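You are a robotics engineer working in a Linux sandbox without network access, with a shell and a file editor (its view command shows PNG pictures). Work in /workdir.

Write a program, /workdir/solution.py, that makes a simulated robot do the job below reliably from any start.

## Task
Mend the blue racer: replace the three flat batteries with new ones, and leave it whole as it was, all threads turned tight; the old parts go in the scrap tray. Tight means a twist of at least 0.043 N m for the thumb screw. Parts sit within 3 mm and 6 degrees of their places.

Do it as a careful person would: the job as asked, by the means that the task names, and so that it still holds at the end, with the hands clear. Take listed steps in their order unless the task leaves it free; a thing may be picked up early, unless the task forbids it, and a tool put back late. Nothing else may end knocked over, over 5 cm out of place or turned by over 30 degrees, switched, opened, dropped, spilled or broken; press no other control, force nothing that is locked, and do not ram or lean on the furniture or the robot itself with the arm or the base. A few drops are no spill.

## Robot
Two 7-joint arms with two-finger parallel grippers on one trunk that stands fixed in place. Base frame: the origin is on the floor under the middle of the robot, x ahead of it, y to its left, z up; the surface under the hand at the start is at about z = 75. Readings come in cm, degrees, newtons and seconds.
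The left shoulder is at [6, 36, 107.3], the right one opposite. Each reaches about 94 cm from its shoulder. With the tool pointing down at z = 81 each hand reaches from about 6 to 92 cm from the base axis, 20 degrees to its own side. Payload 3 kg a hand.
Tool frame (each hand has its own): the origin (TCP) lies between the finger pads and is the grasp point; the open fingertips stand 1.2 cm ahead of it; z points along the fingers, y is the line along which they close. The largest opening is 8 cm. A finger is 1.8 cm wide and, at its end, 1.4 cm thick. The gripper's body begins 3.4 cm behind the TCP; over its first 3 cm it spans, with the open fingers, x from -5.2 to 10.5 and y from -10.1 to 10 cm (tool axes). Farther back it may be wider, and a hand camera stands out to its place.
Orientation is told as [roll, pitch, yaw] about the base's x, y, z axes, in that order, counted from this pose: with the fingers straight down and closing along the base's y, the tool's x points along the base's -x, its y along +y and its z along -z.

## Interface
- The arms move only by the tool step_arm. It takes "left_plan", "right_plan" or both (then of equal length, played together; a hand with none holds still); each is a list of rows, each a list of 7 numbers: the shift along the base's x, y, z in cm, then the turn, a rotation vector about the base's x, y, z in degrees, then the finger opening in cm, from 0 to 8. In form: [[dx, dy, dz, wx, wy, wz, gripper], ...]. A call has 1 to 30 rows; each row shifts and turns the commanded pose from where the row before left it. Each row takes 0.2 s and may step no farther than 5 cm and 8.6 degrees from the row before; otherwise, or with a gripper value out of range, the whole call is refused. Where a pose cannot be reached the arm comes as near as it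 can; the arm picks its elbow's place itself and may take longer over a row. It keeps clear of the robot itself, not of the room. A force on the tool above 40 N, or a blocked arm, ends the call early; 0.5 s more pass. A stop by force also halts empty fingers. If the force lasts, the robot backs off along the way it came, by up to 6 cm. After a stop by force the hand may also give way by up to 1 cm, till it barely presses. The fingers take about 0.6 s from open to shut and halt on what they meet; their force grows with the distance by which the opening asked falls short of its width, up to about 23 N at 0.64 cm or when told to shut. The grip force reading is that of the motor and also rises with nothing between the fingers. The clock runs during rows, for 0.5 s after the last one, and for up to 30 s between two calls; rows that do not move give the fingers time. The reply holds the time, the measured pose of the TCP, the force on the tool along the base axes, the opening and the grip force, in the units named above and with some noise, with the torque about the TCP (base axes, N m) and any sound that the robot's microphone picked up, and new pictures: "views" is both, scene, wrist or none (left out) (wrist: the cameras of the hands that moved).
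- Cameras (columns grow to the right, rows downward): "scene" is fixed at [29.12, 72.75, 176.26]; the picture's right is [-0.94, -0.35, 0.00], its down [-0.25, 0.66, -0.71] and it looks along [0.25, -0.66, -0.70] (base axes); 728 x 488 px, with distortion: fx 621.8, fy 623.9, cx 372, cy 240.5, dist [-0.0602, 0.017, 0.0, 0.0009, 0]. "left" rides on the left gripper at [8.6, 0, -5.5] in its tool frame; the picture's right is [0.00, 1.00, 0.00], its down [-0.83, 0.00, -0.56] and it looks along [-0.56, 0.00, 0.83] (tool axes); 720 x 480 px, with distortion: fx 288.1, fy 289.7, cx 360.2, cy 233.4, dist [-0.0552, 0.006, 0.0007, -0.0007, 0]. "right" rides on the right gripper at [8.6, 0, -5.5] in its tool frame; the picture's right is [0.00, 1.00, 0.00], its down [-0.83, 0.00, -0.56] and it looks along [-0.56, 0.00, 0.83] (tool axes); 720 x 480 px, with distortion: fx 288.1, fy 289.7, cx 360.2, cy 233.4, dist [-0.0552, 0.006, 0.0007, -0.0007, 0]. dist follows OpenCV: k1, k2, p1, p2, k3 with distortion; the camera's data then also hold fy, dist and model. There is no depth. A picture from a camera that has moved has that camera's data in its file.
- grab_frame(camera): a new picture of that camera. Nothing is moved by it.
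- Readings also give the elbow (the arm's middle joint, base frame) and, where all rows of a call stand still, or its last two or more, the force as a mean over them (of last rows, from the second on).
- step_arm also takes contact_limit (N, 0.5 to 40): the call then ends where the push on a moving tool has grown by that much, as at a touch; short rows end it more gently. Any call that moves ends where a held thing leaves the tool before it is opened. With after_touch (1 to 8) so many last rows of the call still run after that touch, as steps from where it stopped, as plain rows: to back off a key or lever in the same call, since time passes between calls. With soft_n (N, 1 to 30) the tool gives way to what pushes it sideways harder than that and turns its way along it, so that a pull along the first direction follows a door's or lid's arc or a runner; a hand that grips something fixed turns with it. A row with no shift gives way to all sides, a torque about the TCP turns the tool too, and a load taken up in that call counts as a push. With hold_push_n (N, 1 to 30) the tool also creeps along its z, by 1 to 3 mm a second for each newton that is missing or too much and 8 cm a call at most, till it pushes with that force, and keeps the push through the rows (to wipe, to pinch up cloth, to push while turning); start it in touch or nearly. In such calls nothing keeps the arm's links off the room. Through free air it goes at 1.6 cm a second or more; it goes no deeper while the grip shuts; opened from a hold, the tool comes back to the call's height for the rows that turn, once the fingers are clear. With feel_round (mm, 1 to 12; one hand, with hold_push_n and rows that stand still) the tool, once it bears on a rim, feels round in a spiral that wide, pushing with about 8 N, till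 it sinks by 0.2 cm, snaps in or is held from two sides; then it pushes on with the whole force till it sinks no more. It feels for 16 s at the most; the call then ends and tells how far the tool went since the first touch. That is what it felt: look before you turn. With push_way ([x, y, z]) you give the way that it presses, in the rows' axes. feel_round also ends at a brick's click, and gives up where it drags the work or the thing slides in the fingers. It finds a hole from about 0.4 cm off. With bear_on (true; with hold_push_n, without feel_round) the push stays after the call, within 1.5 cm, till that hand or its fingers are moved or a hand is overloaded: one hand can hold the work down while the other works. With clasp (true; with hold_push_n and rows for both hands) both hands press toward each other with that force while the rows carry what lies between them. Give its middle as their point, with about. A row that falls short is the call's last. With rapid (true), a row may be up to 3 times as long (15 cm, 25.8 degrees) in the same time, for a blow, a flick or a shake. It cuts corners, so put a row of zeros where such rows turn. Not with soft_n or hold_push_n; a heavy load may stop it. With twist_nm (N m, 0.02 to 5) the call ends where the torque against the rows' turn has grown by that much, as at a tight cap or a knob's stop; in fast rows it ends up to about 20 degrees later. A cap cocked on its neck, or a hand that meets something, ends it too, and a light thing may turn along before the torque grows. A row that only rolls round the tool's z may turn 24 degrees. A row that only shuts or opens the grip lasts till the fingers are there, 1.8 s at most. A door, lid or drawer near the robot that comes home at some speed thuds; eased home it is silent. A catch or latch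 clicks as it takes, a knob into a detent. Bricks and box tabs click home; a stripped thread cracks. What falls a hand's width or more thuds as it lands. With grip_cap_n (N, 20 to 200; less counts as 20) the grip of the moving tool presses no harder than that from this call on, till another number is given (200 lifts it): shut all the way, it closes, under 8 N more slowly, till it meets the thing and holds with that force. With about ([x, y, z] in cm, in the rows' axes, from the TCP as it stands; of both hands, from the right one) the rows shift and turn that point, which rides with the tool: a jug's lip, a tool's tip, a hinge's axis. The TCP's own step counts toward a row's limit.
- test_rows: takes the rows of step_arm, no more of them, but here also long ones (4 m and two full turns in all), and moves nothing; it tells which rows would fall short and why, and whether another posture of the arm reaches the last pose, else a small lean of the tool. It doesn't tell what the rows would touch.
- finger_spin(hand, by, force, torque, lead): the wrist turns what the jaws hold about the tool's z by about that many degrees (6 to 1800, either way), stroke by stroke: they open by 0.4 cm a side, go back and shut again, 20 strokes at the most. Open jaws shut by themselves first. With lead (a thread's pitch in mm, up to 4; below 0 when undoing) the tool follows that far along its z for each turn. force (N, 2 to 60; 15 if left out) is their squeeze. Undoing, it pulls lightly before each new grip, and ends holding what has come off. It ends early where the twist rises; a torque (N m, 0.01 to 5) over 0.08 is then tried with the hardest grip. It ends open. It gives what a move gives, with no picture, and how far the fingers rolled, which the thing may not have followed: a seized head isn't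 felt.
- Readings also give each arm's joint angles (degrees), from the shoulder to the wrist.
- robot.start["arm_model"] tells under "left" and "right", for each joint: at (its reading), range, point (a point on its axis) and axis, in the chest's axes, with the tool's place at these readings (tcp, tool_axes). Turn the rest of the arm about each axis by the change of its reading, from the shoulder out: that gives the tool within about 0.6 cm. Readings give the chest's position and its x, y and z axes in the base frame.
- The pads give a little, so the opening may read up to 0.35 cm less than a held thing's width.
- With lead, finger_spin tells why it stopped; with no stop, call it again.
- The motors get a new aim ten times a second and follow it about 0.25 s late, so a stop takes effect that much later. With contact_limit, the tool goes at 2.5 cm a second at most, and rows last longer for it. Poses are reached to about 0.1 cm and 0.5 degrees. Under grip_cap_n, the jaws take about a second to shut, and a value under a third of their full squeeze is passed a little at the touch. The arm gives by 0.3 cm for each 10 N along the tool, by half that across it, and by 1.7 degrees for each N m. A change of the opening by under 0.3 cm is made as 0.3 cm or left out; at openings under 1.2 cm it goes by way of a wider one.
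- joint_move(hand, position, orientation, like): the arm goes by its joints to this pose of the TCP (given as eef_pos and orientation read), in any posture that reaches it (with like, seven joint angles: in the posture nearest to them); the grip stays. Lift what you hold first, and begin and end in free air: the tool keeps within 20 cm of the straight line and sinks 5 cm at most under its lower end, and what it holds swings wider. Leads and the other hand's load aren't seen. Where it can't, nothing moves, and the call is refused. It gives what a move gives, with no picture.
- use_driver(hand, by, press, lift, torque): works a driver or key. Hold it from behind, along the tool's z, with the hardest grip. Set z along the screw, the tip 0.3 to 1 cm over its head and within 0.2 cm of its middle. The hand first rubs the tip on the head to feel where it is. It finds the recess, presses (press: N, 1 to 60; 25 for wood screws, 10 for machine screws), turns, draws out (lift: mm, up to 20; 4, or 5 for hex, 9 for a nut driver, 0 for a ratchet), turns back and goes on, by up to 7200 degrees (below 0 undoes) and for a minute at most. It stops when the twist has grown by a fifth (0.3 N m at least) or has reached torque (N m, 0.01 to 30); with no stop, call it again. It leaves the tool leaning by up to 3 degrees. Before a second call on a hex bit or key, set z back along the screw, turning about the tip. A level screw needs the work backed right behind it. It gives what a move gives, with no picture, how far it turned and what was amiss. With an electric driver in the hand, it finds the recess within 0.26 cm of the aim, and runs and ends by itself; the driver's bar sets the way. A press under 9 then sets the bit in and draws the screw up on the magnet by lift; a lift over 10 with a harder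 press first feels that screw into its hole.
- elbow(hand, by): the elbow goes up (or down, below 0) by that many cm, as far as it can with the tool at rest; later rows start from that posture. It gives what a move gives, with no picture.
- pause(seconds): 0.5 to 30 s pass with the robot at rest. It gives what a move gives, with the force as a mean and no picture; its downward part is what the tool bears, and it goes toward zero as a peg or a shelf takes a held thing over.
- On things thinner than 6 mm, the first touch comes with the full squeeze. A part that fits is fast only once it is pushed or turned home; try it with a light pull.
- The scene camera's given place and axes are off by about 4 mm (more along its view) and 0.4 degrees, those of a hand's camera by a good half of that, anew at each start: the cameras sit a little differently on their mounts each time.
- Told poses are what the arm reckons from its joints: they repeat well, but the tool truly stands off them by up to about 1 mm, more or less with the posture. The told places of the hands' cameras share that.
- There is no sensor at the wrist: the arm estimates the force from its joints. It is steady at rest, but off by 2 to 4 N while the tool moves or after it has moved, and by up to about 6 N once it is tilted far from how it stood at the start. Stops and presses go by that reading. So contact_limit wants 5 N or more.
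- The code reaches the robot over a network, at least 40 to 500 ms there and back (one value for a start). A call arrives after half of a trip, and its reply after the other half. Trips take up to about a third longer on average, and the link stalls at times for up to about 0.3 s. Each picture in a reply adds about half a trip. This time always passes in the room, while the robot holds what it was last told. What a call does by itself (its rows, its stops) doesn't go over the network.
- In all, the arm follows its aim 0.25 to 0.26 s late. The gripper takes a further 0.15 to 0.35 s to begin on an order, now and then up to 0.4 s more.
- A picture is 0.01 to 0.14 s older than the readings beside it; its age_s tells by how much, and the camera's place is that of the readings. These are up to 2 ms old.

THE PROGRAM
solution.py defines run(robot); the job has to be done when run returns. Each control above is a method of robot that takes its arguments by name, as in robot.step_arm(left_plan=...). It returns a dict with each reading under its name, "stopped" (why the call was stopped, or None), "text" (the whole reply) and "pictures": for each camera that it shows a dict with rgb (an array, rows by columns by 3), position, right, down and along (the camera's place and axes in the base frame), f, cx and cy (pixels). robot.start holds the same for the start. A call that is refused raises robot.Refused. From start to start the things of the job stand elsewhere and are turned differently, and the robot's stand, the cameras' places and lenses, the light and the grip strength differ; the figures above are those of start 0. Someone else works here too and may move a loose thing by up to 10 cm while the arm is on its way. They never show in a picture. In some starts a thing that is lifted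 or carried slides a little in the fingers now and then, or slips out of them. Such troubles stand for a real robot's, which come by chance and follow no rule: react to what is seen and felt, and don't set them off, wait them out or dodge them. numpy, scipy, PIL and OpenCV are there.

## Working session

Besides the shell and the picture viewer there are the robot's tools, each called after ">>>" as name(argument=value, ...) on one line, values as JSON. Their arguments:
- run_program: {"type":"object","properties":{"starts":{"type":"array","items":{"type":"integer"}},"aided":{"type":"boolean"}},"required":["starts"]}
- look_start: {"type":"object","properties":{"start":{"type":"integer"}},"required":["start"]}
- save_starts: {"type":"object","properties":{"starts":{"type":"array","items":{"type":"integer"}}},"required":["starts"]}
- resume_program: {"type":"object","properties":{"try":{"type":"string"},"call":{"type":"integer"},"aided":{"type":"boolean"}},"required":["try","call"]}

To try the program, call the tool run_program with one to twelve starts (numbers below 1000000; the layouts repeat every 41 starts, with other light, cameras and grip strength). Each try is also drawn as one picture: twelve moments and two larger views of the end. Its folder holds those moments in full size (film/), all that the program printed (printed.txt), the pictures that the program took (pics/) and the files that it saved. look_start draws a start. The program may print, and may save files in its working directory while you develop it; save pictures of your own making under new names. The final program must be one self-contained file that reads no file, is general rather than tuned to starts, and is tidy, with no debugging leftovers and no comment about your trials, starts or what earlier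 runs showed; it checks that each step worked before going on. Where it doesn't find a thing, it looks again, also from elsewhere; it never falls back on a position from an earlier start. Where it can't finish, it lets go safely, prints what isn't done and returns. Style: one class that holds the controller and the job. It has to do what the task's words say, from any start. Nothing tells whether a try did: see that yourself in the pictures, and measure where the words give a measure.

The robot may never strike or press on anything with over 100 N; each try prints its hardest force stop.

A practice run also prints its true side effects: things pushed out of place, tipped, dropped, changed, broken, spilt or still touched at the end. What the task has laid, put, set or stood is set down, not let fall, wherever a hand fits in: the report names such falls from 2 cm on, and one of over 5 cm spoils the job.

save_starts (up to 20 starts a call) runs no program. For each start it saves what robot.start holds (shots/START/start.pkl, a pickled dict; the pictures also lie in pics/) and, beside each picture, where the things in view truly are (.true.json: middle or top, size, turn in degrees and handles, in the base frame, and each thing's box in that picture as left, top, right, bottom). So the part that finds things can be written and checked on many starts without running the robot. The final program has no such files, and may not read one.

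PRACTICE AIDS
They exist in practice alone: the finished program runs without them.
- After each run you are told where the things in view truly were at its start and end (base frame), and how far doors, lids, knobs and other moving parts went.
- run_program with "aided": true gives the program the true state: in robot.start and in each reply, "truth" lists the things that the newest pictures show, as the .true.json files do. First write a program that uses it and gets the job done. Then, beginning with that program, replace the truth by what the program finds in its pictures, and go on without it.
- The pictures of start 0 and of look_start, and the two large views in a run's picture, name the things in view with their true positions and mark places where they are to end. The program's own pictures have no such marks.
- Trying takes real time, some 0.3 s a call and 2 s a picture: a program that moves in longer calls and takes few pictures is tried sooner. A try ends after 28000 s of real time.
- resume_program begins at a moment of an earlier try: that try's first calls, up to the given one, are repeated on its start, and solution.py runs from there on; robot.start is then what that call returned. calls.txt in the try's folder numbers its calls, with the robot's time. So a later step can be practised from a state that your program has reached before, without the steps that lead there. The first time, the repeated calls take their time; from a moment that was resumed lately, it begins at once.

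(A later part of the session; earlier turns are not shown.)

```bash
cd /workdir && wc -l p1.py p2.py wrap.py faults.py t8.py && cat p1.py
```

```text
  298 p1.py
 1193 p2.py
   87 wrap.py
   42 faults.py
   20 t8.py
 1640 total
"""Changes the three batteries of the blue racer.

Lengths are in cm, angles in degrees and forces in newtons. A frame is a 4 x 4 pose.
A stance of a hand is [x, y, z, yaw, tilt]. In the hand's frame z points away from the
fingertips, y is the line along which they close, and the camera sits on the -x side.
In the car's frame the origin is the middle of the battery bay, level with the upturned
chassis; x runs from the screw to the switch and y toward the screw's stand.
"""
from collections import namedtuple
from itertools import product
from types import SimpleNamespace

import cv2
import numpy as np
from scipy.optimize import least_squares
from scipy.spatial.transform import Rotation


# ---------------------------------------------------------------------------- geometry

def pose(at=(0, 0, 0), yaw=0, tilt=0):
    """The frame at a point, tilted about its y axis and then turned about the vertical."""
    cy, ct = np.cos(np.radians([yaw, tilt]))
    sy, st = np.sin(np.radians([yaw, tilt]))
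    return np.array([[cy * ct, -sy, cy * st, at[0]], [sy * ct, cy, sy * st, at[1]],
                     [-st, 0, ct, at[2]], [0, 0, 0, 1]])


def frame_of(stance):
    return pose(stance[:3], *stance[3:])


def stance_of(frame):
    angles = np.arctan2([-frame[0, 1], -frame[2, 0]], [frame[1, 1], frame[2, 2]])
    return np.r_[frame[:3, 3], np.degrees(angles)]


def place(frame, points):
    return np.asarray(points, float) @ frame[:3, :3].T + frame[:3, 3]


def within(frame, other):
    """The other frame as it is seen from the first."""
    return np.linalg.inv(frame) @ other


def nudge(frame, change, axes):
    """Shifts a frame, and turns it about its own origin, along the given axes."""
    moved = frame.copy()
    moved[:3, 3] += axes @ change[:3]
    moved[:3, :3] = cv2.Rodrigues(axes @ np.radians(change[3:6]))[0] @ frame[:3, :3]
    return moved


def grid(xs, ys, zs):
    return np.array(list(product(xs, ys, zs)), float)


def slab(half_x, half_y, low, high, radius=0, at=(0, 0)):
    """The corners of an upright block with rounded edges."""
    arc = np.radians(np.arange(0, 91, 15))
    corner = np.c_[half_x - radius * (1 - np.cos(arc)), half_y - radius * (1 - np.sin(arc))]
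    points = [[*(p * [sx, sy] + at), z] for p in corner
              for sx, sy, z in product((1, -1), (1, -1), (low, high))]
    return np.unique(np.round(points, 4), axis=0)


def disc(radius, low, high, at=(0, 0)):
    return slab(radius, radius, low, high, radius, at)


def rod(radius, start, end):
    """A cylinder along x."""
    return disc(radius, start, end)[:, ::-1]


def ring(*radii):
    """Level shifts in eight directions, for each of the radii."""
    return [radius * np.array([np.cos(way), np.sin(way), 0]) for radius in radii
            for way in np.radians([0, 180, 90, 270, 45, 225, 135, 315])]


def distance(frame, other):
    return np.linalg.norm(frame[:3, 3] - other[:3, 3])


def intrusion(obstacles, points, margin):
    """How deep the deepest of the points is in one of the blocks."""
    frames, halves = obstacles
    local = frames[..., :3] @ points.T + frames[..., 3:]
    inside = (halves + margin - abs(local[:, :2])).min(1)
    return max(np.minimum(inside, -local[:, 2]).max(), 0)


def headroom(obstacles, points, margin):
    """How far the points have to rise to be above all of the blocks."""
    frames, halves = obstacles
    local = frames[..., :3] @ points.T + frames[..., 3:]
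    return -local[:, 2][(abs(local[:, :2]) < halves + margin).all(1)].min()


# ------------------------------------------------------------------------------ vision

# Colours, as weights on the logarithms of red, green and blue, and the step of an edge.
WARM, ORANGE, RED, PINK, LIGHT = np.float32(
    [[.5, .5, -1], [1, 0, -1], [1, -1, 0], [1, -2, 1], [.33, .34, .33]])
CONTRAST = 0.2
RIM_POINTS = 72


def mounted(view, mount):
    """Corrects the told place of a view's camera by a shift and a turn in its own axes."""
    view.at = view.told_at + mount[:3] @ view.told_axes
    view.axes = cv2.Rodrigues(np.radians(mount[3:6]))[0] @ view.told_axes
    return view


def project(view, points):
    ray = (np.asarray(points, float) - view.at) @ view.axes.T
    depth = np.maximum(ray[..., 2], 1e-3)
    x, y = np.clip(ray[..., 0] / depth, -2, 2), np.clip(ray[..., 1] / depth, -2, 2)
    k1, k2, p1, p2, k3 = view.distortion
    r = x * x + y * y
    gain = 1 + r * (k1 + r * (k2 + r * k3))
    return view.centre + view.focal * np.stack(
        [x * gain + 2 * p1 * x * y + p2 * (r + 2 * x * x),
         y * gain + 2 * p2 * x * y + p1 * (r + 2 * y * y)], -1)


def hide(view, points):
    """Marks the part of a view that a convex shape covers."""
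    hull = cv2.convexHull(project(view, points).round().astype(np.int32))
    cv2.fillConvexPoly(view.clear, hull, 0)
    cv2.polylines(view.clear, [hull], True, 0, 6)


def shade(view, colour):
    """The view as an image of one colour."""
    if tuple(colour) not in view.shades:
        view.shades[tuple(colour)] = view.log @ colour
    return view.shades[tuple(colour)]


def without(view, points):
    """A copy of a view in which a convex shape hides what lies behind it."""
    masked = SimpleNamespace(**{**vars(view), "clear": view.clear.copy()})
    hide(masked, points)
    return masked


def sample(image, pixels):
    table = pixels.astype(np.float32).reshape(-1, pixels.shape[-2], 2)
    return cv2.remap(image, table, None, cv2.INTER_LINEAR).reshape(pixels.shape[:-1])


def rim(flat, count):
    """Evenly spread points round the convex hull of flat points, as weights on those
    points, with the outward normal at each."""
    order = cv2.convexHull(flat.astype(np.float32), returnPoints=False)[:, 0]
    sides = flat[np.roll(order, -1)] - flat[order]
    lengths = np.linalg.norm(sides, axis=1)
    ends = np.cumsum(lengths)
    run = (np.arange(count) + .5) / count * ends[-1]
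    side = np.searchsorted(ends, run)
    back = (ends[side] - run) / lengths[side]
    weights = np.zeros((count, len(flat)))
    weights[np.arange(count), order[side]] = back
    weights[np.arange(count), np.roll(order, -1)[side]] = 1 - back
    return weights, sides[side, ::-1] * [1, -1] / lengths[side, None]


def outline(view, frame, shape, axes):
    """The pixels in clear sight on a convex shape's outline, their outward normals, and
    how they move with the shape."""
    points = place(frame, shape)
    ray = (points - view.at) @ view.axes.T
    if ray[:, 2].min() < 1:
        return None
    weights, normals = rim(ray[:, :2] / ray[:, 2:], RIM_POINTS)
    points = weights @ points
    pixels = project(view, points)
    seen = sample(view.clear, pixels) > 0
    if seen.sum() < 12:
        return None
    ways = [*axes.T, *(np.cross(np.radians(axis), points - frame[:3, 3]) for axis in axes.T)]
    motion = np.stack([project(view, points + .01 * way) - pixels for way in ways], -1) * 100
    return pixels[seen], normals[seen], motion[seen]


def fit(views, parts, frame, slack, span=0, axes=None):
    """Moves a model until its outlines lie on the edges in the views.

    Each part is a convex shape with the colour in which it stands out. The slack is the
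    doubt in each shift and turn; the span is how far to try level shifts first. Returns
    the frame, the share of the outlines in sight that was found (its match), and how many
    whole outlines that is worth (its support).
    """
    if axes is None:
        axes = pose(yaw=stance_of(frame)[3])[:3, :3]
    pairs = [(view, shape, shade(view, colour)) for view in views for shape, colour in parts]

    def outlines(at):
        traced = [(outline(view, at, shape, axes), image) for view, shape, image in pairs]
        return [(*line, image) for line, image in traced if line]

    if span:
        steps = np.linspace(-span, span, 2 * int(min(span / .07, 15)) + 1)
        shifts = grid(steps, steps if slack[1] > .05 else [0], [0])
        score = -1e-3 * np.linalg.norm(shifts, axis=1)
        for pixels, normals, motion, image in outlines(frame):
            moved = pixels + np.einsum("nij,sj->sni", motion[..., :3], shifts)
            rise = sample(image, moved - 2.5 * normals) - sample(image, moved + 2.5 * normals)
            score += np.tanh(rise / (2 * CONTRAST)).sum(1)
        frame = nudge(frame, np.r_[shifts[score.argmax()], 0, 0, 0], axes)
    # The seventh unknown is by how many pixels the outlines look swollen.
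    change, stiffness = np.zeros(7), np.r_[np.maximum(slack, 1e-4), .7] ** -2
    for reach in (7, 5, 4, 3, 3, 3):
        lines = outlines(nudge(frame, change, axes))
        if not lines:
            return SimpleNamespace(frame=frame, match=0.0, support=0.0)
        across = np.arange(-reach - 1.5, reach + 1.6, .25)
        offsets, slopes, gaps, weights = across[6:-6], [], [], []
        for pixels, normals, motion, image in lines:
            cut = sample(image, pixels[:, None] + normals[:, None] * (across + change[6])[:, None])
            rise = cut[:, :-12] - cut[:, 12:]
            best = (rise * np.exp(-.5 * (offsets / reach) ** 2)).argmax(1)
            top = rise[np.arange(len(best)), best]
            peak = (rise - .6 * top[:, None]).clip(0) * (abs(offsets - offsets[best, None]) < 2.1)
            gaps.append(peak @ offsets / (peak.sum(1) + 1e-9))
            weights.append((top / CONTRAST - .3).clip(0, 1))
            slopes.append(np.c_[np.einsum("ni,nij->nj", normals, motion), np.ones(len(best))])
        slopes, gaps, weights = map(np.concatenate, (slopes, gaps, weights))
        step = np.zeros(7)
        for _ in range(4):
            trust = slopes.T * weights / (1 + ((gaps - slopes @ step) * 4 / reach) ** 2) ** 2 / 4
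            step = np.linalg.solve(trust @ slopes + np.diag(stiffness),
                                   trust @ gaps - stiffness * change)
        change += step
    hits = (weights > .3) & (abs(gaps - slopes @ step) < 1.3)
    return SimpleNamespace(frame=nudge(frame, change, axes), match=hits.mean(),
                           support=(hits - .35).sum() / RIM_POINTS / .65)


def band(views, frame, colour):
    """How much more of a colour a battery shows at its plus end than along its barrel."""
    points, steps = place(frame, grid(np.linspace(-2, 2, 13), (-.3, 0, .3), [.2])), []
    for view in views:
        pixels = project(view, points)
        if sample(view.clear, pixels)[15:].all():
            values = sample(shade(view, colour), pixels)
            steps.append(np.median(values[-6:]) - np.median(values[15:27]))
    return np.median(steps) if steps else 0


def sweep(views, parts, tilt, middle, half, heights, yaws, cell, count):
    """The likeliest frames of a model that lies at one of the heights, anywhere within
    half of the middle, judged on the views as laid flat on a map of square cells."""
    shapes = [place(pose(tilt=tilt), shape) for shape, _ in parts]
    size, pad = int(half / cell), int(np.abs(np.concatenate(shapes)).max() * 1.5 / cell) + 1
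    steps = np.arange(-size, size + 1) * cell
    ground = np.stack(np.meshgrid(middle[0] + steps, middle[1] + steps, 0, indexing="ij"), -1)
    ways = np.radians(np.arange(8) * 22.5)
    ways = np.round(2.5 * np.c_[np.cos(ways), np.sin(ways)]).astype(int)
    width, found = len(steps), []
    for height in heights:
        fields = []
        for shape, (_, colour) in zip(shapes, parts):
            field, seen = np.zeros((8, width, width), np.float32), 0
            for view in views:
                pixels = project(view, ground[:, :, 0] + UP * (height + shape[:, 2].mean()))
                flat = cv2.blur(sample(shade(view, colour), pixels), (2, 2))
                clear = cv2.erode(sample(view.clear, pixels), np.ones((7, 7)), borderValue=0)
                for layer, way in zip(field, ways):
                    rise = np.roll(flat, way, (0, 1)) - np.roll(flat, -way, (0, 1))
                    layer += clear * np.tanh(rise / (2 * CONTRAST))
                seen = seen + clear
            field = np.pad(field / np.maximum(seen, min(2, len(views))), [(0,), (pad,), (pad,)])
            fields.append([*field, *-field])
        scores = np.zeros((len(yaws), width, width), np.float32)
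        for score, yaw in zip(scores, yaws):
            for shape, field in zip(shapes, fields):
                flat = place(pose(yaw=yaw), shape)[:, :2]
                weights, normals = rim(flat, 32)
                layers = np.round(np.arctan2(normals[:, 1], normals[:, 0]) * 8 / np.pi)
                for (i, j), layer in zip((weights @ flat / cell).round().astype(int) + pad, layers):
                    score += field[int(layer)][i:i + width, j:j + width]
        best = scores.max(0)
        peaks = np.argwhere(best == cv2.dilate(best, np.ones((9, 9))))
        for i, j in peaks[np.argsort(-best[tuple(peaks.T)])[:count]]:
            at = ground[i, j, 0] + UP * height
            found.append((best[i, j], pose(at, yaws[scores[:, i, j].argmax()], tilt)))
    frames = []
    for _, frame in sorted(found, key=lambda entry: -entry[0]):
        if all(distance(frame, other) > 9 * cell for other in frames):
            frames.append(frame)
    return frames[:count]
```

```bash
cd /workdir && sed -n 1,420p p2.py
```

```text
# ----------------------------------------------------------------- the jig and the parts

UP = np.array([0.0, 0.0, 1.0])
TABLE_HEIGHT = 75.0

# Heights and places in the car's frame.
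TABLE, BOARD, WHEEL_TOP = -8.1, -6.7, 1.2
LOW_SUPPORTS, HIGH_SUPPORTS = (TABLE, -7.4, BOARD, -6.1, -5.4), (-.8, 0, .6, 1.2)
THREAD, STAND = (-5.9, 0), (-10.5, 11.25)
STAND_TOP = -5.5
SLOTS, CONTACT_TOP = (0, -2.5, 2.5), .26
LEDGE, LANE = 4.1, 10.5
CLIPS = [pose((x, 8.92, -5.4), -90) for x in (-16.7, -20.5, -24.3)]
COVER_SEAT = pose((0, 0, .5))
SCREW_TIGHT, SCREW_LOOSE, SCREW_STOOD = .965, 1.385, -4.825

# The marks by which the car and its board are known.
BODY = (slab(12.5, 5.6, -3, 0, 2.5), -ORANGE)
MAT = (slab(5.85, 3.6, -6.55, -6.55, 0, (-20.75, 8.9)), -ORANGE)
SWITCH = (slab(.22, .3, 0, .33, 0, (9.92, 0)), RED)
SEATED_HEAD = (disc(.77, SCREW_TIGHT - .425, SCREW_TIGHT + .425, THREAD), WARM)
STAND_HOLE = (disc(.25, STAND_TOP, STAND_TOP, STAND), -LIGHT)
TAB_HOLE = (disc(.25, .3, .3, THREAD), -LIGHT)
THREAD_HOLE = (disc(.21, 0, 0, THREAD), -LIGHT)

# Blocks that a hand has to stay above: x, y, half sizes, top.
LEAFLET = [(-22, -25, 22, 12.5 - 1.5 * k, top) for k, top in enumerate((-4, 0, 4, 20))]
JIG = [(0, 0, 99, 99, TABLE), (0, 2.8, 26.9, 12.4, BOARD), (0, 0, 12.5, 5.6, 0), *LEAFLET,
       (*STAND, 1.5, 1.5, STAND_TOP), (-20.5, 8.9, 5.3, 2.2, -5.4),
       (-6.8, 0, .9, 6.8, -3.6), (11.15, 0, .9, 6.8, -3.6),
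       (-13.8, 0, 1.2, 2, -.9), (13.8, 0, 1.2, 2, -.9),
       *[(7.3 * i, 4.8 * j, 2.5, .95, WHEEL_TOP) for i in (1, -1) for j in (1, -1)],
       *[(2.9 * i, 6.2 * j, 1, .75, -.9) for i in (1, -1) for j in (1, -1)]]

# A grip holds a width, with the thing's middle so far up the pads (the bite) and aside on
# them, under a tilt of the hand up to a limit. The hand may be turned on the thing, set off
# along it, and skew to it, which the pads put right as they shut.
Grip = namedtuple("Grip", "width bite tilt cost turn along skew aside", defaults=(0, 0, 0, 0, 0))
FULL_GRIP, RIM_GRIP = Grip(4.95, .4, 40, 0, 90, .08), Grip(4.8, -.37, 16, 12, 90)
CELL_GRIPS = [FULL_GRIP, Grip(4.95, .05, 40, 6, 90, .08), RIM_GRIP,
              *[Grip(1.4, bite, 44, 14 - 20 * bite + 2 * abs(along) + .3 * abs(skew), 0, along, skew)
                for bite, along, skew in product((.5, .2), (0, 1.6, -1.6), (0, 25, -25))]]

# A loose thing has its origin in its middle. Its looks are the models under which it may
# show, its lies the tilts at which it may come to rest, and its rests (x, y, yaw, tilt)
# free places on the board.
HEAD, SHANK = disc(.77, -.425, .425), disc(.2, -1.575, -.9)
SCREW = dict(
    name="the thumb screw", rolls=False, lies=(90, 180), leans=(0,), wobble=(5, 8),
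    cell=.13, turns=range(0, 360, 20),
    looks=[[(HEAD, WARM), (SHANK, colour)] for colour in (-ORANGE, LIGHT)],
    grips=[Grip(1.47, .5, 0, aside=.35), Grip(1.47, .15, 56, 8)],
    rests=[(x, 12.2, 90, tilt) for x in (1.5, 7.5, 13.5) for tilt in (90, 114)])
LID, TAB = slab(4.95, 2.95, -.5, .58, .4), slab(.95, .8, -.5, -.2, .2, THREAD)
COVER = dict(
    name="the cover", rolls=False, lies=(0,), leans=(0, 15, -15), wobble=(5, 8),
    cell=.25, turns=range(0, 360, 8),
    looks=[[(LID, colour), (TAB, colour)] for colour in (-ORANGE, LIGHT)],
    grips=[Grip(5.85, .33, 40)],
    rests=[(-20.7, -3, 0, 0), (21.2, -3.4, 0, 0), (21.2, -3.4, 180, 0)])
BARREL, PLUS_END = rod(.7, -2.38, 2.38), rod(.7, 1.18, 2.38)
CELL = dict(
    rolls=True, lies=(0,), leans=(0, 20, -20, 42, -42), wobble=(0, 8),
    cell=.15, turns=range(0, 180, 10), grips=CELL_GRIPS,
    rests=[(x, y, yaw, 0) for x, y in ((-21.5, -3), (21.5, -3), (5, 11.5))
           for yaw in range(0, 360, 45)])
FLAT_CELL = dict(CELL, name="a flat battery", band=LIGHT,
                 looks=[[(BARREL, colour)] for colour in (LIGHT, -ORANGE, -PINK)])
NEW_CELL = dict(CELL, name="a new battery", band=RED,
                looks=[[(BARREL, ORANGE), (PLUS_END, RED)]])
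TRAY = dict(
    name="the scrap tray", rolls=False, lies=(0,), leans=(0,), wobble=(0, 0),
    cell=.3, turns=range(0, 180, 8),
    looks=[[(np.r_[slab(5.25, 4.25, 1.5, 1.5, .8), slab(5.1, 4.1, -1.5, -1.5, .8)], PINK)]])
TRAY_WALLS = [(0, 4.1, 5.1, .3, 1.5), (0, -4.1, 5.1, .3, 1.5),
              (5.1, 0, .3, 4.1, 1.5), (-5.1, 0, .3, 4.1, 1.5)]
TRAY_LANES = [pose((0, y, z + rise), yaw + half_turn)
              for y, z, yaw in ((-2.1, -.4, 0), (0, -.4, 0), (2.1, -.4, 0), (0, 0, 45), (0, 0, -45))
              for rise, half_turn in product((0, .6, 1.2), (0, 180))]


def block_round(points):
    low, high = points.min(0), points.max(0)
    return *(low + high)[:2] / 2, *(high - low)[:2] / 2, high[2]


def plus_mark(slot, side):
    return slab(.56, .56, -.8, -.8, 0, (slot, 1.04 * side)), RED


def upright(hole, height):
    return [pose((*hole, height), yaw) for yaw in range(0, 360, 15)]


def hull_of(thing):
    return np.concatenate([shape for shape, _ in thing.looks[0]])


def bulk_of(thing):
    """Points all over a thing."""
    return np.concatenate([hull_of(thing) * [scale, scale, 1] for scale in np.linspace(0, 1, 4)])


def height_at_rest(thing, tilt):
    return -place(pose(tilt=tilt), thing.looks[0][0][0])[:, 2].min()


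# --------------------------------------------------------------------------- the robot

SIDE = {"left": 1, "right": -1}
OTHER = {"left": "right", "right": "left"}
FINGERTIP = 1.2
SQUEEZE = 22
PALM = np.r_[grid((-1.7, 1.7), np.linspace(-10, 10, 15), [3.4]),
             grid((-3.2, 3.2), np.linspace(-10, 10, 15), [6]),
             grid((2.8, 4, 5.25), (-1.6, 0, 1.6), [3.4]),
             grid((-10.7, -8.8, -7), (-1.9, 0, 1.9), [4.4])]
FINGER = np.r_[grid((-.9, -.3, .3, .9), np.linspace(0, 1.45, 4), [-FINGERTIP]),
               grid((-.9, .9), (0, 1.5), (-.2, .8)), grid((-1, 1), (.5, 2.4), [2.1]),
               grid((-1.1, 1.1), (.9, 2.3, 3.3), [3.5])]
# Costs of a grip, and scores of a sighting.
EASY, HOPELESS = 25, 110
DOUBTFUL, SURE = .15, .55


def fingers(opening):
    finger = FINGER + [0, opening / 2, 0]
    return [finger, finger * [1, -1, 1]]


def wrist_roll(hand, stance):
    """About how far the last joint stands from the middle of its range."""
    bearing = np.degrees(np.arctan2(36 - SIDE[hand] * stance[1], stance[0] - 6))
    return bearing + SIDE[hand] * stance[3] + 45


def wound(hand, stance, roll=0):
    """The same stance, with the yaw that brings the last joint nearest to the roll."""
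    turns = np.round((roll - wrist_roll(hand, stance)) / 360)
    return stance + np.array([0, 0, 0, 360 * turns * SIDE[hand], 0])


def reach_left(hand, frame):
    """How much farther the arm could stretch at this frame of its hand."""
    wrist = frame[:3, 3] + 20.7 * frame[:3, 2] - [6, 36 * SIDE[hand], 107.3]
    along = wrist @ frame[:3, 2]
    return 71.9 - np.hypot(np.linalg.norm(wrist - along * frame[:3, 2]) - 8.8, along)


def raised(stance, height):
    return stance + np.array([0, 0, height, 0, 0])


def ranked(thing, goals, obstacles):
    """The goals with their costs for crowding and for height, the best first."""
    shape = bulk_of(thing)
    costs = np.array([60 * intrusion(obstacles, place(goal, shape), .3) + 8 * goal[2, 3]
                      for goal in goals])
    return [(costs[k] - costs.min(), goals[k]) for k in costs.argsort()]


def tilts(most):
    return [tilt for tilt in (0, 2, -2, *range(4, 60, 4), *range(-4, -60, -4)) if abs(tilt) <= most]


class BatteryChange:
    """The controller and the job. A step that goes wrong raises RuntimeError and is begun
    anew; what cannot be found or done at all raises LookupError."""

    def __init__(self, robot):
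        self.robot = robot
        self.reading = robot.start
        self.hand = None
        self.opening = {hand: 8.0 for hand in SIDE}
        self.mount = {hand: np.zeros(6) for hand in SIDE}
        self.offset = {hand: np.zeros(3) for hand in SIDE}
        self.first_views = []
        self.car = self.screw = self.cover = self.tray = self.held = None
        self.things, self.flat, self.new = [], [], []
        self.head_height, self.tight_height = SCREW_TIGHT + .425, None
        self.plus = {}
        self.misses = []

    # ------------------------------------------------------------------------- moving

    def tool(self, hand=None):
        hand = hand or self.hand
        frame = pose(self.reading[hand + "_eef_pos"] + self.offset[hand])
        turn = Rotation.from_euler("xyz", self.reading[hand + "_orientation"], degrees=True)
        frame[:3, :3] = turn.as_matrix()
        return frame

    def stance(self, hand=None):
        hand = hand or self.hand
        return wound(hand, stance_of(self.tool(hand)), self.reading[hand + "_joint angles"][6] + 45)

    def width(self):
        return self.reading[self.hand + "_width"]

    def move(self, change=(0, 0, 0, 0, 0), opening=None, step=3.0, hand=None, wait=1, **options):
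        """Sets the fingers, then changes the stance. Tells whether the move was stopped."""
        hand, change = hand or self.hand, np.array(change, float)
        change[3:] *= abs(change[3:]) > .45
        start, spin = self.stance(hand), not change[[0, 1, 2, 4]].any()
        count = int(np.ceil(max(np.linalg.norm(change[:3]) / step,
                                np.hypot(*change[3:]) / (24 if spin else 7.5)) - 1e-9))
        frames = [frame_of(start + change * (k + 1) / count) for k in range(count)]
        askew = abs(self.tool(hand)[2, 1]) > np.radians(.45) and not spin
        frames.insert(0, self.tool(hand) if askew else frame_of(start))
        rows = [[*(after[:3, 3].round(2) - before[:3, 3].round(2)),
                 *Rotation.from_matrix(after[:3, :3] @ before[:3, :3].T).as_rotvec(degrees=True)]
                for before, after in zip(frames, frames[1:])] + [[0] * 6] * wait
        if opening not in (None, self.opening[hand]):
            self.opening[hand] = opening
            rows.insert(0, [0] * 6)
        if self.opening[hand] == 0:
            options["grip_cap_n"] = SQUEEZE
        for batch in np.array_split(np.c_[rows, [self.opening[hand]] * len(rows)],
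                                    (len(rows) + 29) // 30):
            self.reading = self.robot.step_arm(**{hand + "_plan": batch.tolist()}, **options)
            if self.reading["stopped"]:
                break
        if self.held and (self.width() < self.held.width - .5
                          or "left the tool" in (self.reading["stopped"] or "")):
            lost, self.held = self.held, None
            lost.frame, lost.seen = self.tool() @ lost.grasp, False
            raise RuntimeError(f"{lost.name} left the fingers")
        return bool(self.reading["stopped"])

    def lift(self, height, step=2.0, **options):
        return self.move([0, 0, height, 0, 0], step=step, **options)

    def go(self, aim, hand=None, **options):
        """Goes straight to a stance, where nothing should be in the way."""
        if self.move(aim - self.stance(hand), hand=hand, **options):
            raise RuntimeError("the hand met something on its way")

    def settle(self, aim):
        for _ in range(4):
            error = aim - self.stance()
            if abs(error[:3]).max() < .035 and abs(error[3:]).max() < .6:
                return
            self.move(error * (1 if abs(error[:3]).max() > .15 else .75), contact_limit=8)
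        if (abs(aim - self.stance()) > [.3, .3, .3, 3, 3]).any():
            raise RuntimeError("the hand does not get to its place")

    def touch(self, depth, force=5, hand=None):
        """Goes down until the hand or what it holds bears on something."""
        return self.lift(-depth, step=.1, hand=hand, contact_limit=force)

    def travel(self, aim, opening=None):
        """Goes to above a stance, on a level that clears the car."""
        if self.held:
            return self.carry(aim)
        here, points = self.stance(), np.concatenate([PALM, *fingers(0)])
        level = self.car[2, 3] + 4.3 - min(place(pose(tilt=tilt), points)[:, 2].min()
                                           for tilt in np.linspace(here[4], aim[4], 5))
        if here[2] < level - .2:
            self.lift(level - here[2], 3)
        self.go(raised(aim, max(level - aim[2], 0)), opening=opening)

    def carry(self, aim):
        """Takes a load to above a stance, slowly and no higher than it has to. A battery
        crosses the car's side in the middle, away from the nooks of the jig."""
        thing, stops = self.held, [aim]
        inner, outer = sorted((self.stance(), aim), key=lambda end: distance(frame_of(end), self.car))
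        (x, y), (_, beyond) = (within(self.car, frame_of(end))[:2, 3] for end in (inner, outer))
        if thing.rolls and abs(x) < 5 and abs(y) < 5.6 < beyond:
            stops.insert(0, np.r_[place(self.car, (x, LANE, TABLE)), inner[3:]])
        points = np.concatenate([PALM, *fingers(thing.width), place(thing.grasp, bulk_of(thing))])
        obstacles = self.obstacles(thing)
        for stop in stops:
            path = np.linspace(self.stance(), stop, 40) * [1, 1, 0, 1, 1]
            level = max(stop[2], *(headroom(obstacles, place(frame_of(stance), points), .8) + .7
                                   for stance in path))
            if abs(level - self.stance()[2]) > .2:
                self.lift(level - self.stance()[2], 1.5)
            self.go(raised(stop, level - stop[2]), step=1.5)

    def descend(self, aim):
        self.go(aim, step=.5, contact_limit=9)

    def is_twisted(self, hand, limit):
        return abs(self.reading[hand + "_joint angles"][2]) > limit

    def park(self, hand):
        """Takes a hand up and aside, where its arm can return to a plain posture."""
        here = self.stance(hand)
        self.lift(max(TABLE_HEIGHT + 22 - here[2], 0), hand=hand)
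        self.move(np.array([48, 47 * SIDE[hand], TABLE_HEIGHT + 33, 0, 0]) - self.stance(hand),
                  step=4, hand=hand)
        if self.is_twisted(hand, 20):
            try:
                self.reading = self.robot.joint_move(
                    hand=hand, position=list(self.reading[hand + "_eef_pos"]),
                    orientation=[0, 0, 0], like=[-15, -20, 0, 130, 0, 70, -15])
            except self.robot.Refused as refusal:
                print(refusal)

    def use(self, hand):
        """Makes this the hand at work, with the other one out of its way."""
        if hand != self.hand:
            self.park(OTHER[hand])
            self.hand = hand
        if self.is_twisted(hand, 60):
            self.park(hand)

    # ------------------------------------------------------------------------- seeing

    def look(self, hand=None, picture=None):
        """A view from a hand's camera, without the parts that the hand itself covers."""
        hand = hand or self.hand
        picture = picture or self.robot.grab_frame(camera=hand)["pictures"][hand]
        log = cv2.GaussianBlur(np.log(picture["rgb"].astype(np.float32) + 8), (0, 0), .7)
        view = mounted(SimpleNamespace(
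            log=log, shades={}, clear=np.zeros(log.shape[:2], np.uint8),
            distortion=picture["dist"], told_at=picture["position"] + self.offset[hand],
            told_axes=np.array([picture["right"], picture["down"], picture["along"]]),
            focal=np.array([picture["f"], picture["fy"]]),
            centre=np.array([picture["cx"], picture["cy"]])), self.mount[hand])
        view.clear[6:-38, 6:-6] = 1
        for finger in fingers(self.reading[hand + "_width"]):
            pad = finger[finger[:, 2] < 1]
            hide(view, place(self.tool(hand), np.r_[pad, pad * [1, 1, 0] + .8 * UP]))
            hide(view, place(self.tool(hand), finger[finger[:, 2] > 0]))
        if self.held:
            self.see_grasp(view)
            hide(view, place(self.tool() @ self.held.grasp, hull_of(self.held)))
        return view

    def look_round(self, point, height, yaws, back=0):
        """Views from above a point, with the hand turned to each yaw toward its inside."""
        views = []
        for yaw in yaws:
            turned = pose(point, yaw * SIDE[self.hand])
            aim = wound(self.hand, stance_of(turned @ pose((-back, 0, height))))
            inward = np.array([6, 36 * SIDE[self.hand]]) - aim[:2]
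            aim[:2] += inward / np.linalg.norm(inward) * max(
                1 - reach_left(self.hand, frame_of(aim)), 0) * 1.1
            self.travel(aim)
            views.append(self.look())
        return views

    def see_grasp(self, view):
        """Follows how the held thing lies between the fingers: as they have shut on it,
        and then as it sinks under its weight."""
        thing, tool = self.held, self.tool()
        looks = thing.looks if thing.rolls else [thing.looks[0][:1]]
        slack = [.03, .02, .3, .3, 1, .3] if thing.lifted else [.15, .02, .07, .3, 1, .3]
        found = max((fit([view], parts, pose(-sunk * UP) @ tool @ thing.grasp, slack, 0,
                         pose(yaw=self.stance()[3])[:3, :3])
                     for parts, sunk in product(looks, (0, .2, .4) if thing.lifted else [0])),
                    key=lambda each: each.match)
        if found.match > .55:
            thing.grasp = within(tool, found.frame)
        thing.lifted = True

    def see_car(self, views, marks):
        """Brings the car's frame up to date from marks near the work."""
        found = fit(views, marks, self.car, [.3, .3, 0, 0, 0, 0], .4)
        if found.match < .45:
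            return False
        self.car = found.frame
        return True

    def beside_car(self, views, height):
        """The views, less what the car hides of things at a height."""
        if height > self.car[2, 3] - 3:
            return views
        return [without(view, place(self.car, BODY[0])) for view in views]

    def see(self, thing, views, span):
        """Looks for a thing near where it is thought to be."""
        turn = 0 if thing is self.screw and self.is_upright() else 4 * span
        views = self.beside_car(views, thing.frame[2, 3])
        found = max((fit(views, parts[:2 if turn and thing is not self.cover else 1], thing.frame,
                         [.6, .6, .03, 0, 0, turn], span) for parts in thing.looks),
                    key=lambda each: each.match)
        if found.match < .5 or not self.has_room(thing, found.frame):
            return False
        thing.frame = found.frame
        return True

    def is_upright(self):
        return self.screw.frame[2, 2] > .9

    def has_room(self, thing, frame):
        """Tells whether a thing could lie there, beside the others and on the jig."""
        x, y, z = within(self.car, frame)[:3, 3]
        floor = -1 if abs(x) < 11.5 and abs(y) < 5 and z > -4 else TABLE
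        if abs(x) < 26.9 and abs(y - 2.8) < 12.4:
            floor = max(floor, BOARD)
        return z > floor + .2 and not any(
            other.seen and other is not thing and other is not self.tray
            and other.name == thing.name and distance(other.frame, frame) < 1.1
            for other in self.things)

    def sightings(self, thing, views, middle, half):
        """The frames at which the outline of a thing shows about the middle."""
        areas = [(middle, half, LOW_SUPPORTS)]
        if abs(middle - self.car[:3, 3])[:2].max() < half + 8 and thing is not self.tray:
            areas.append((self.car[:3, 3], 13, HIGH_SUPPORTS))
        for (middle, half, supports), parts, tilt in product(areas, thing.looks, thing.lies):
            heights = self.car[2, 3] + height_at_rest(thing, tilt) + np.array(supports)
            masked = self.beside_car(views, heights[0])
            for frame in sweep(masked, parts[:1], tilt, middle, half, heights, thing.turns,
                               thing.cell, 8):
                found = max((fit(masked, parts[:1], frame @ pose(tilt=lean),
                                 [.5, .5, .5, *thing.wobble, 8], .4)
                             for lean in thing.leans), key=lambda each: each.support)
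                if found.support > .3 and self.has_room(thing, found.frame):
                    yield masked, parts, found.frame

    def rate(self, thing, views, parts, frame):
        """How sure it is that the thing lies at a frame, and that this is no part of the
        place which has looked like it from the start."""
        def supports(some):
            return sorted(fit([view], parts[:1], frame, [.05] * 3 + [0] * 3).support
                          for view in some)
```

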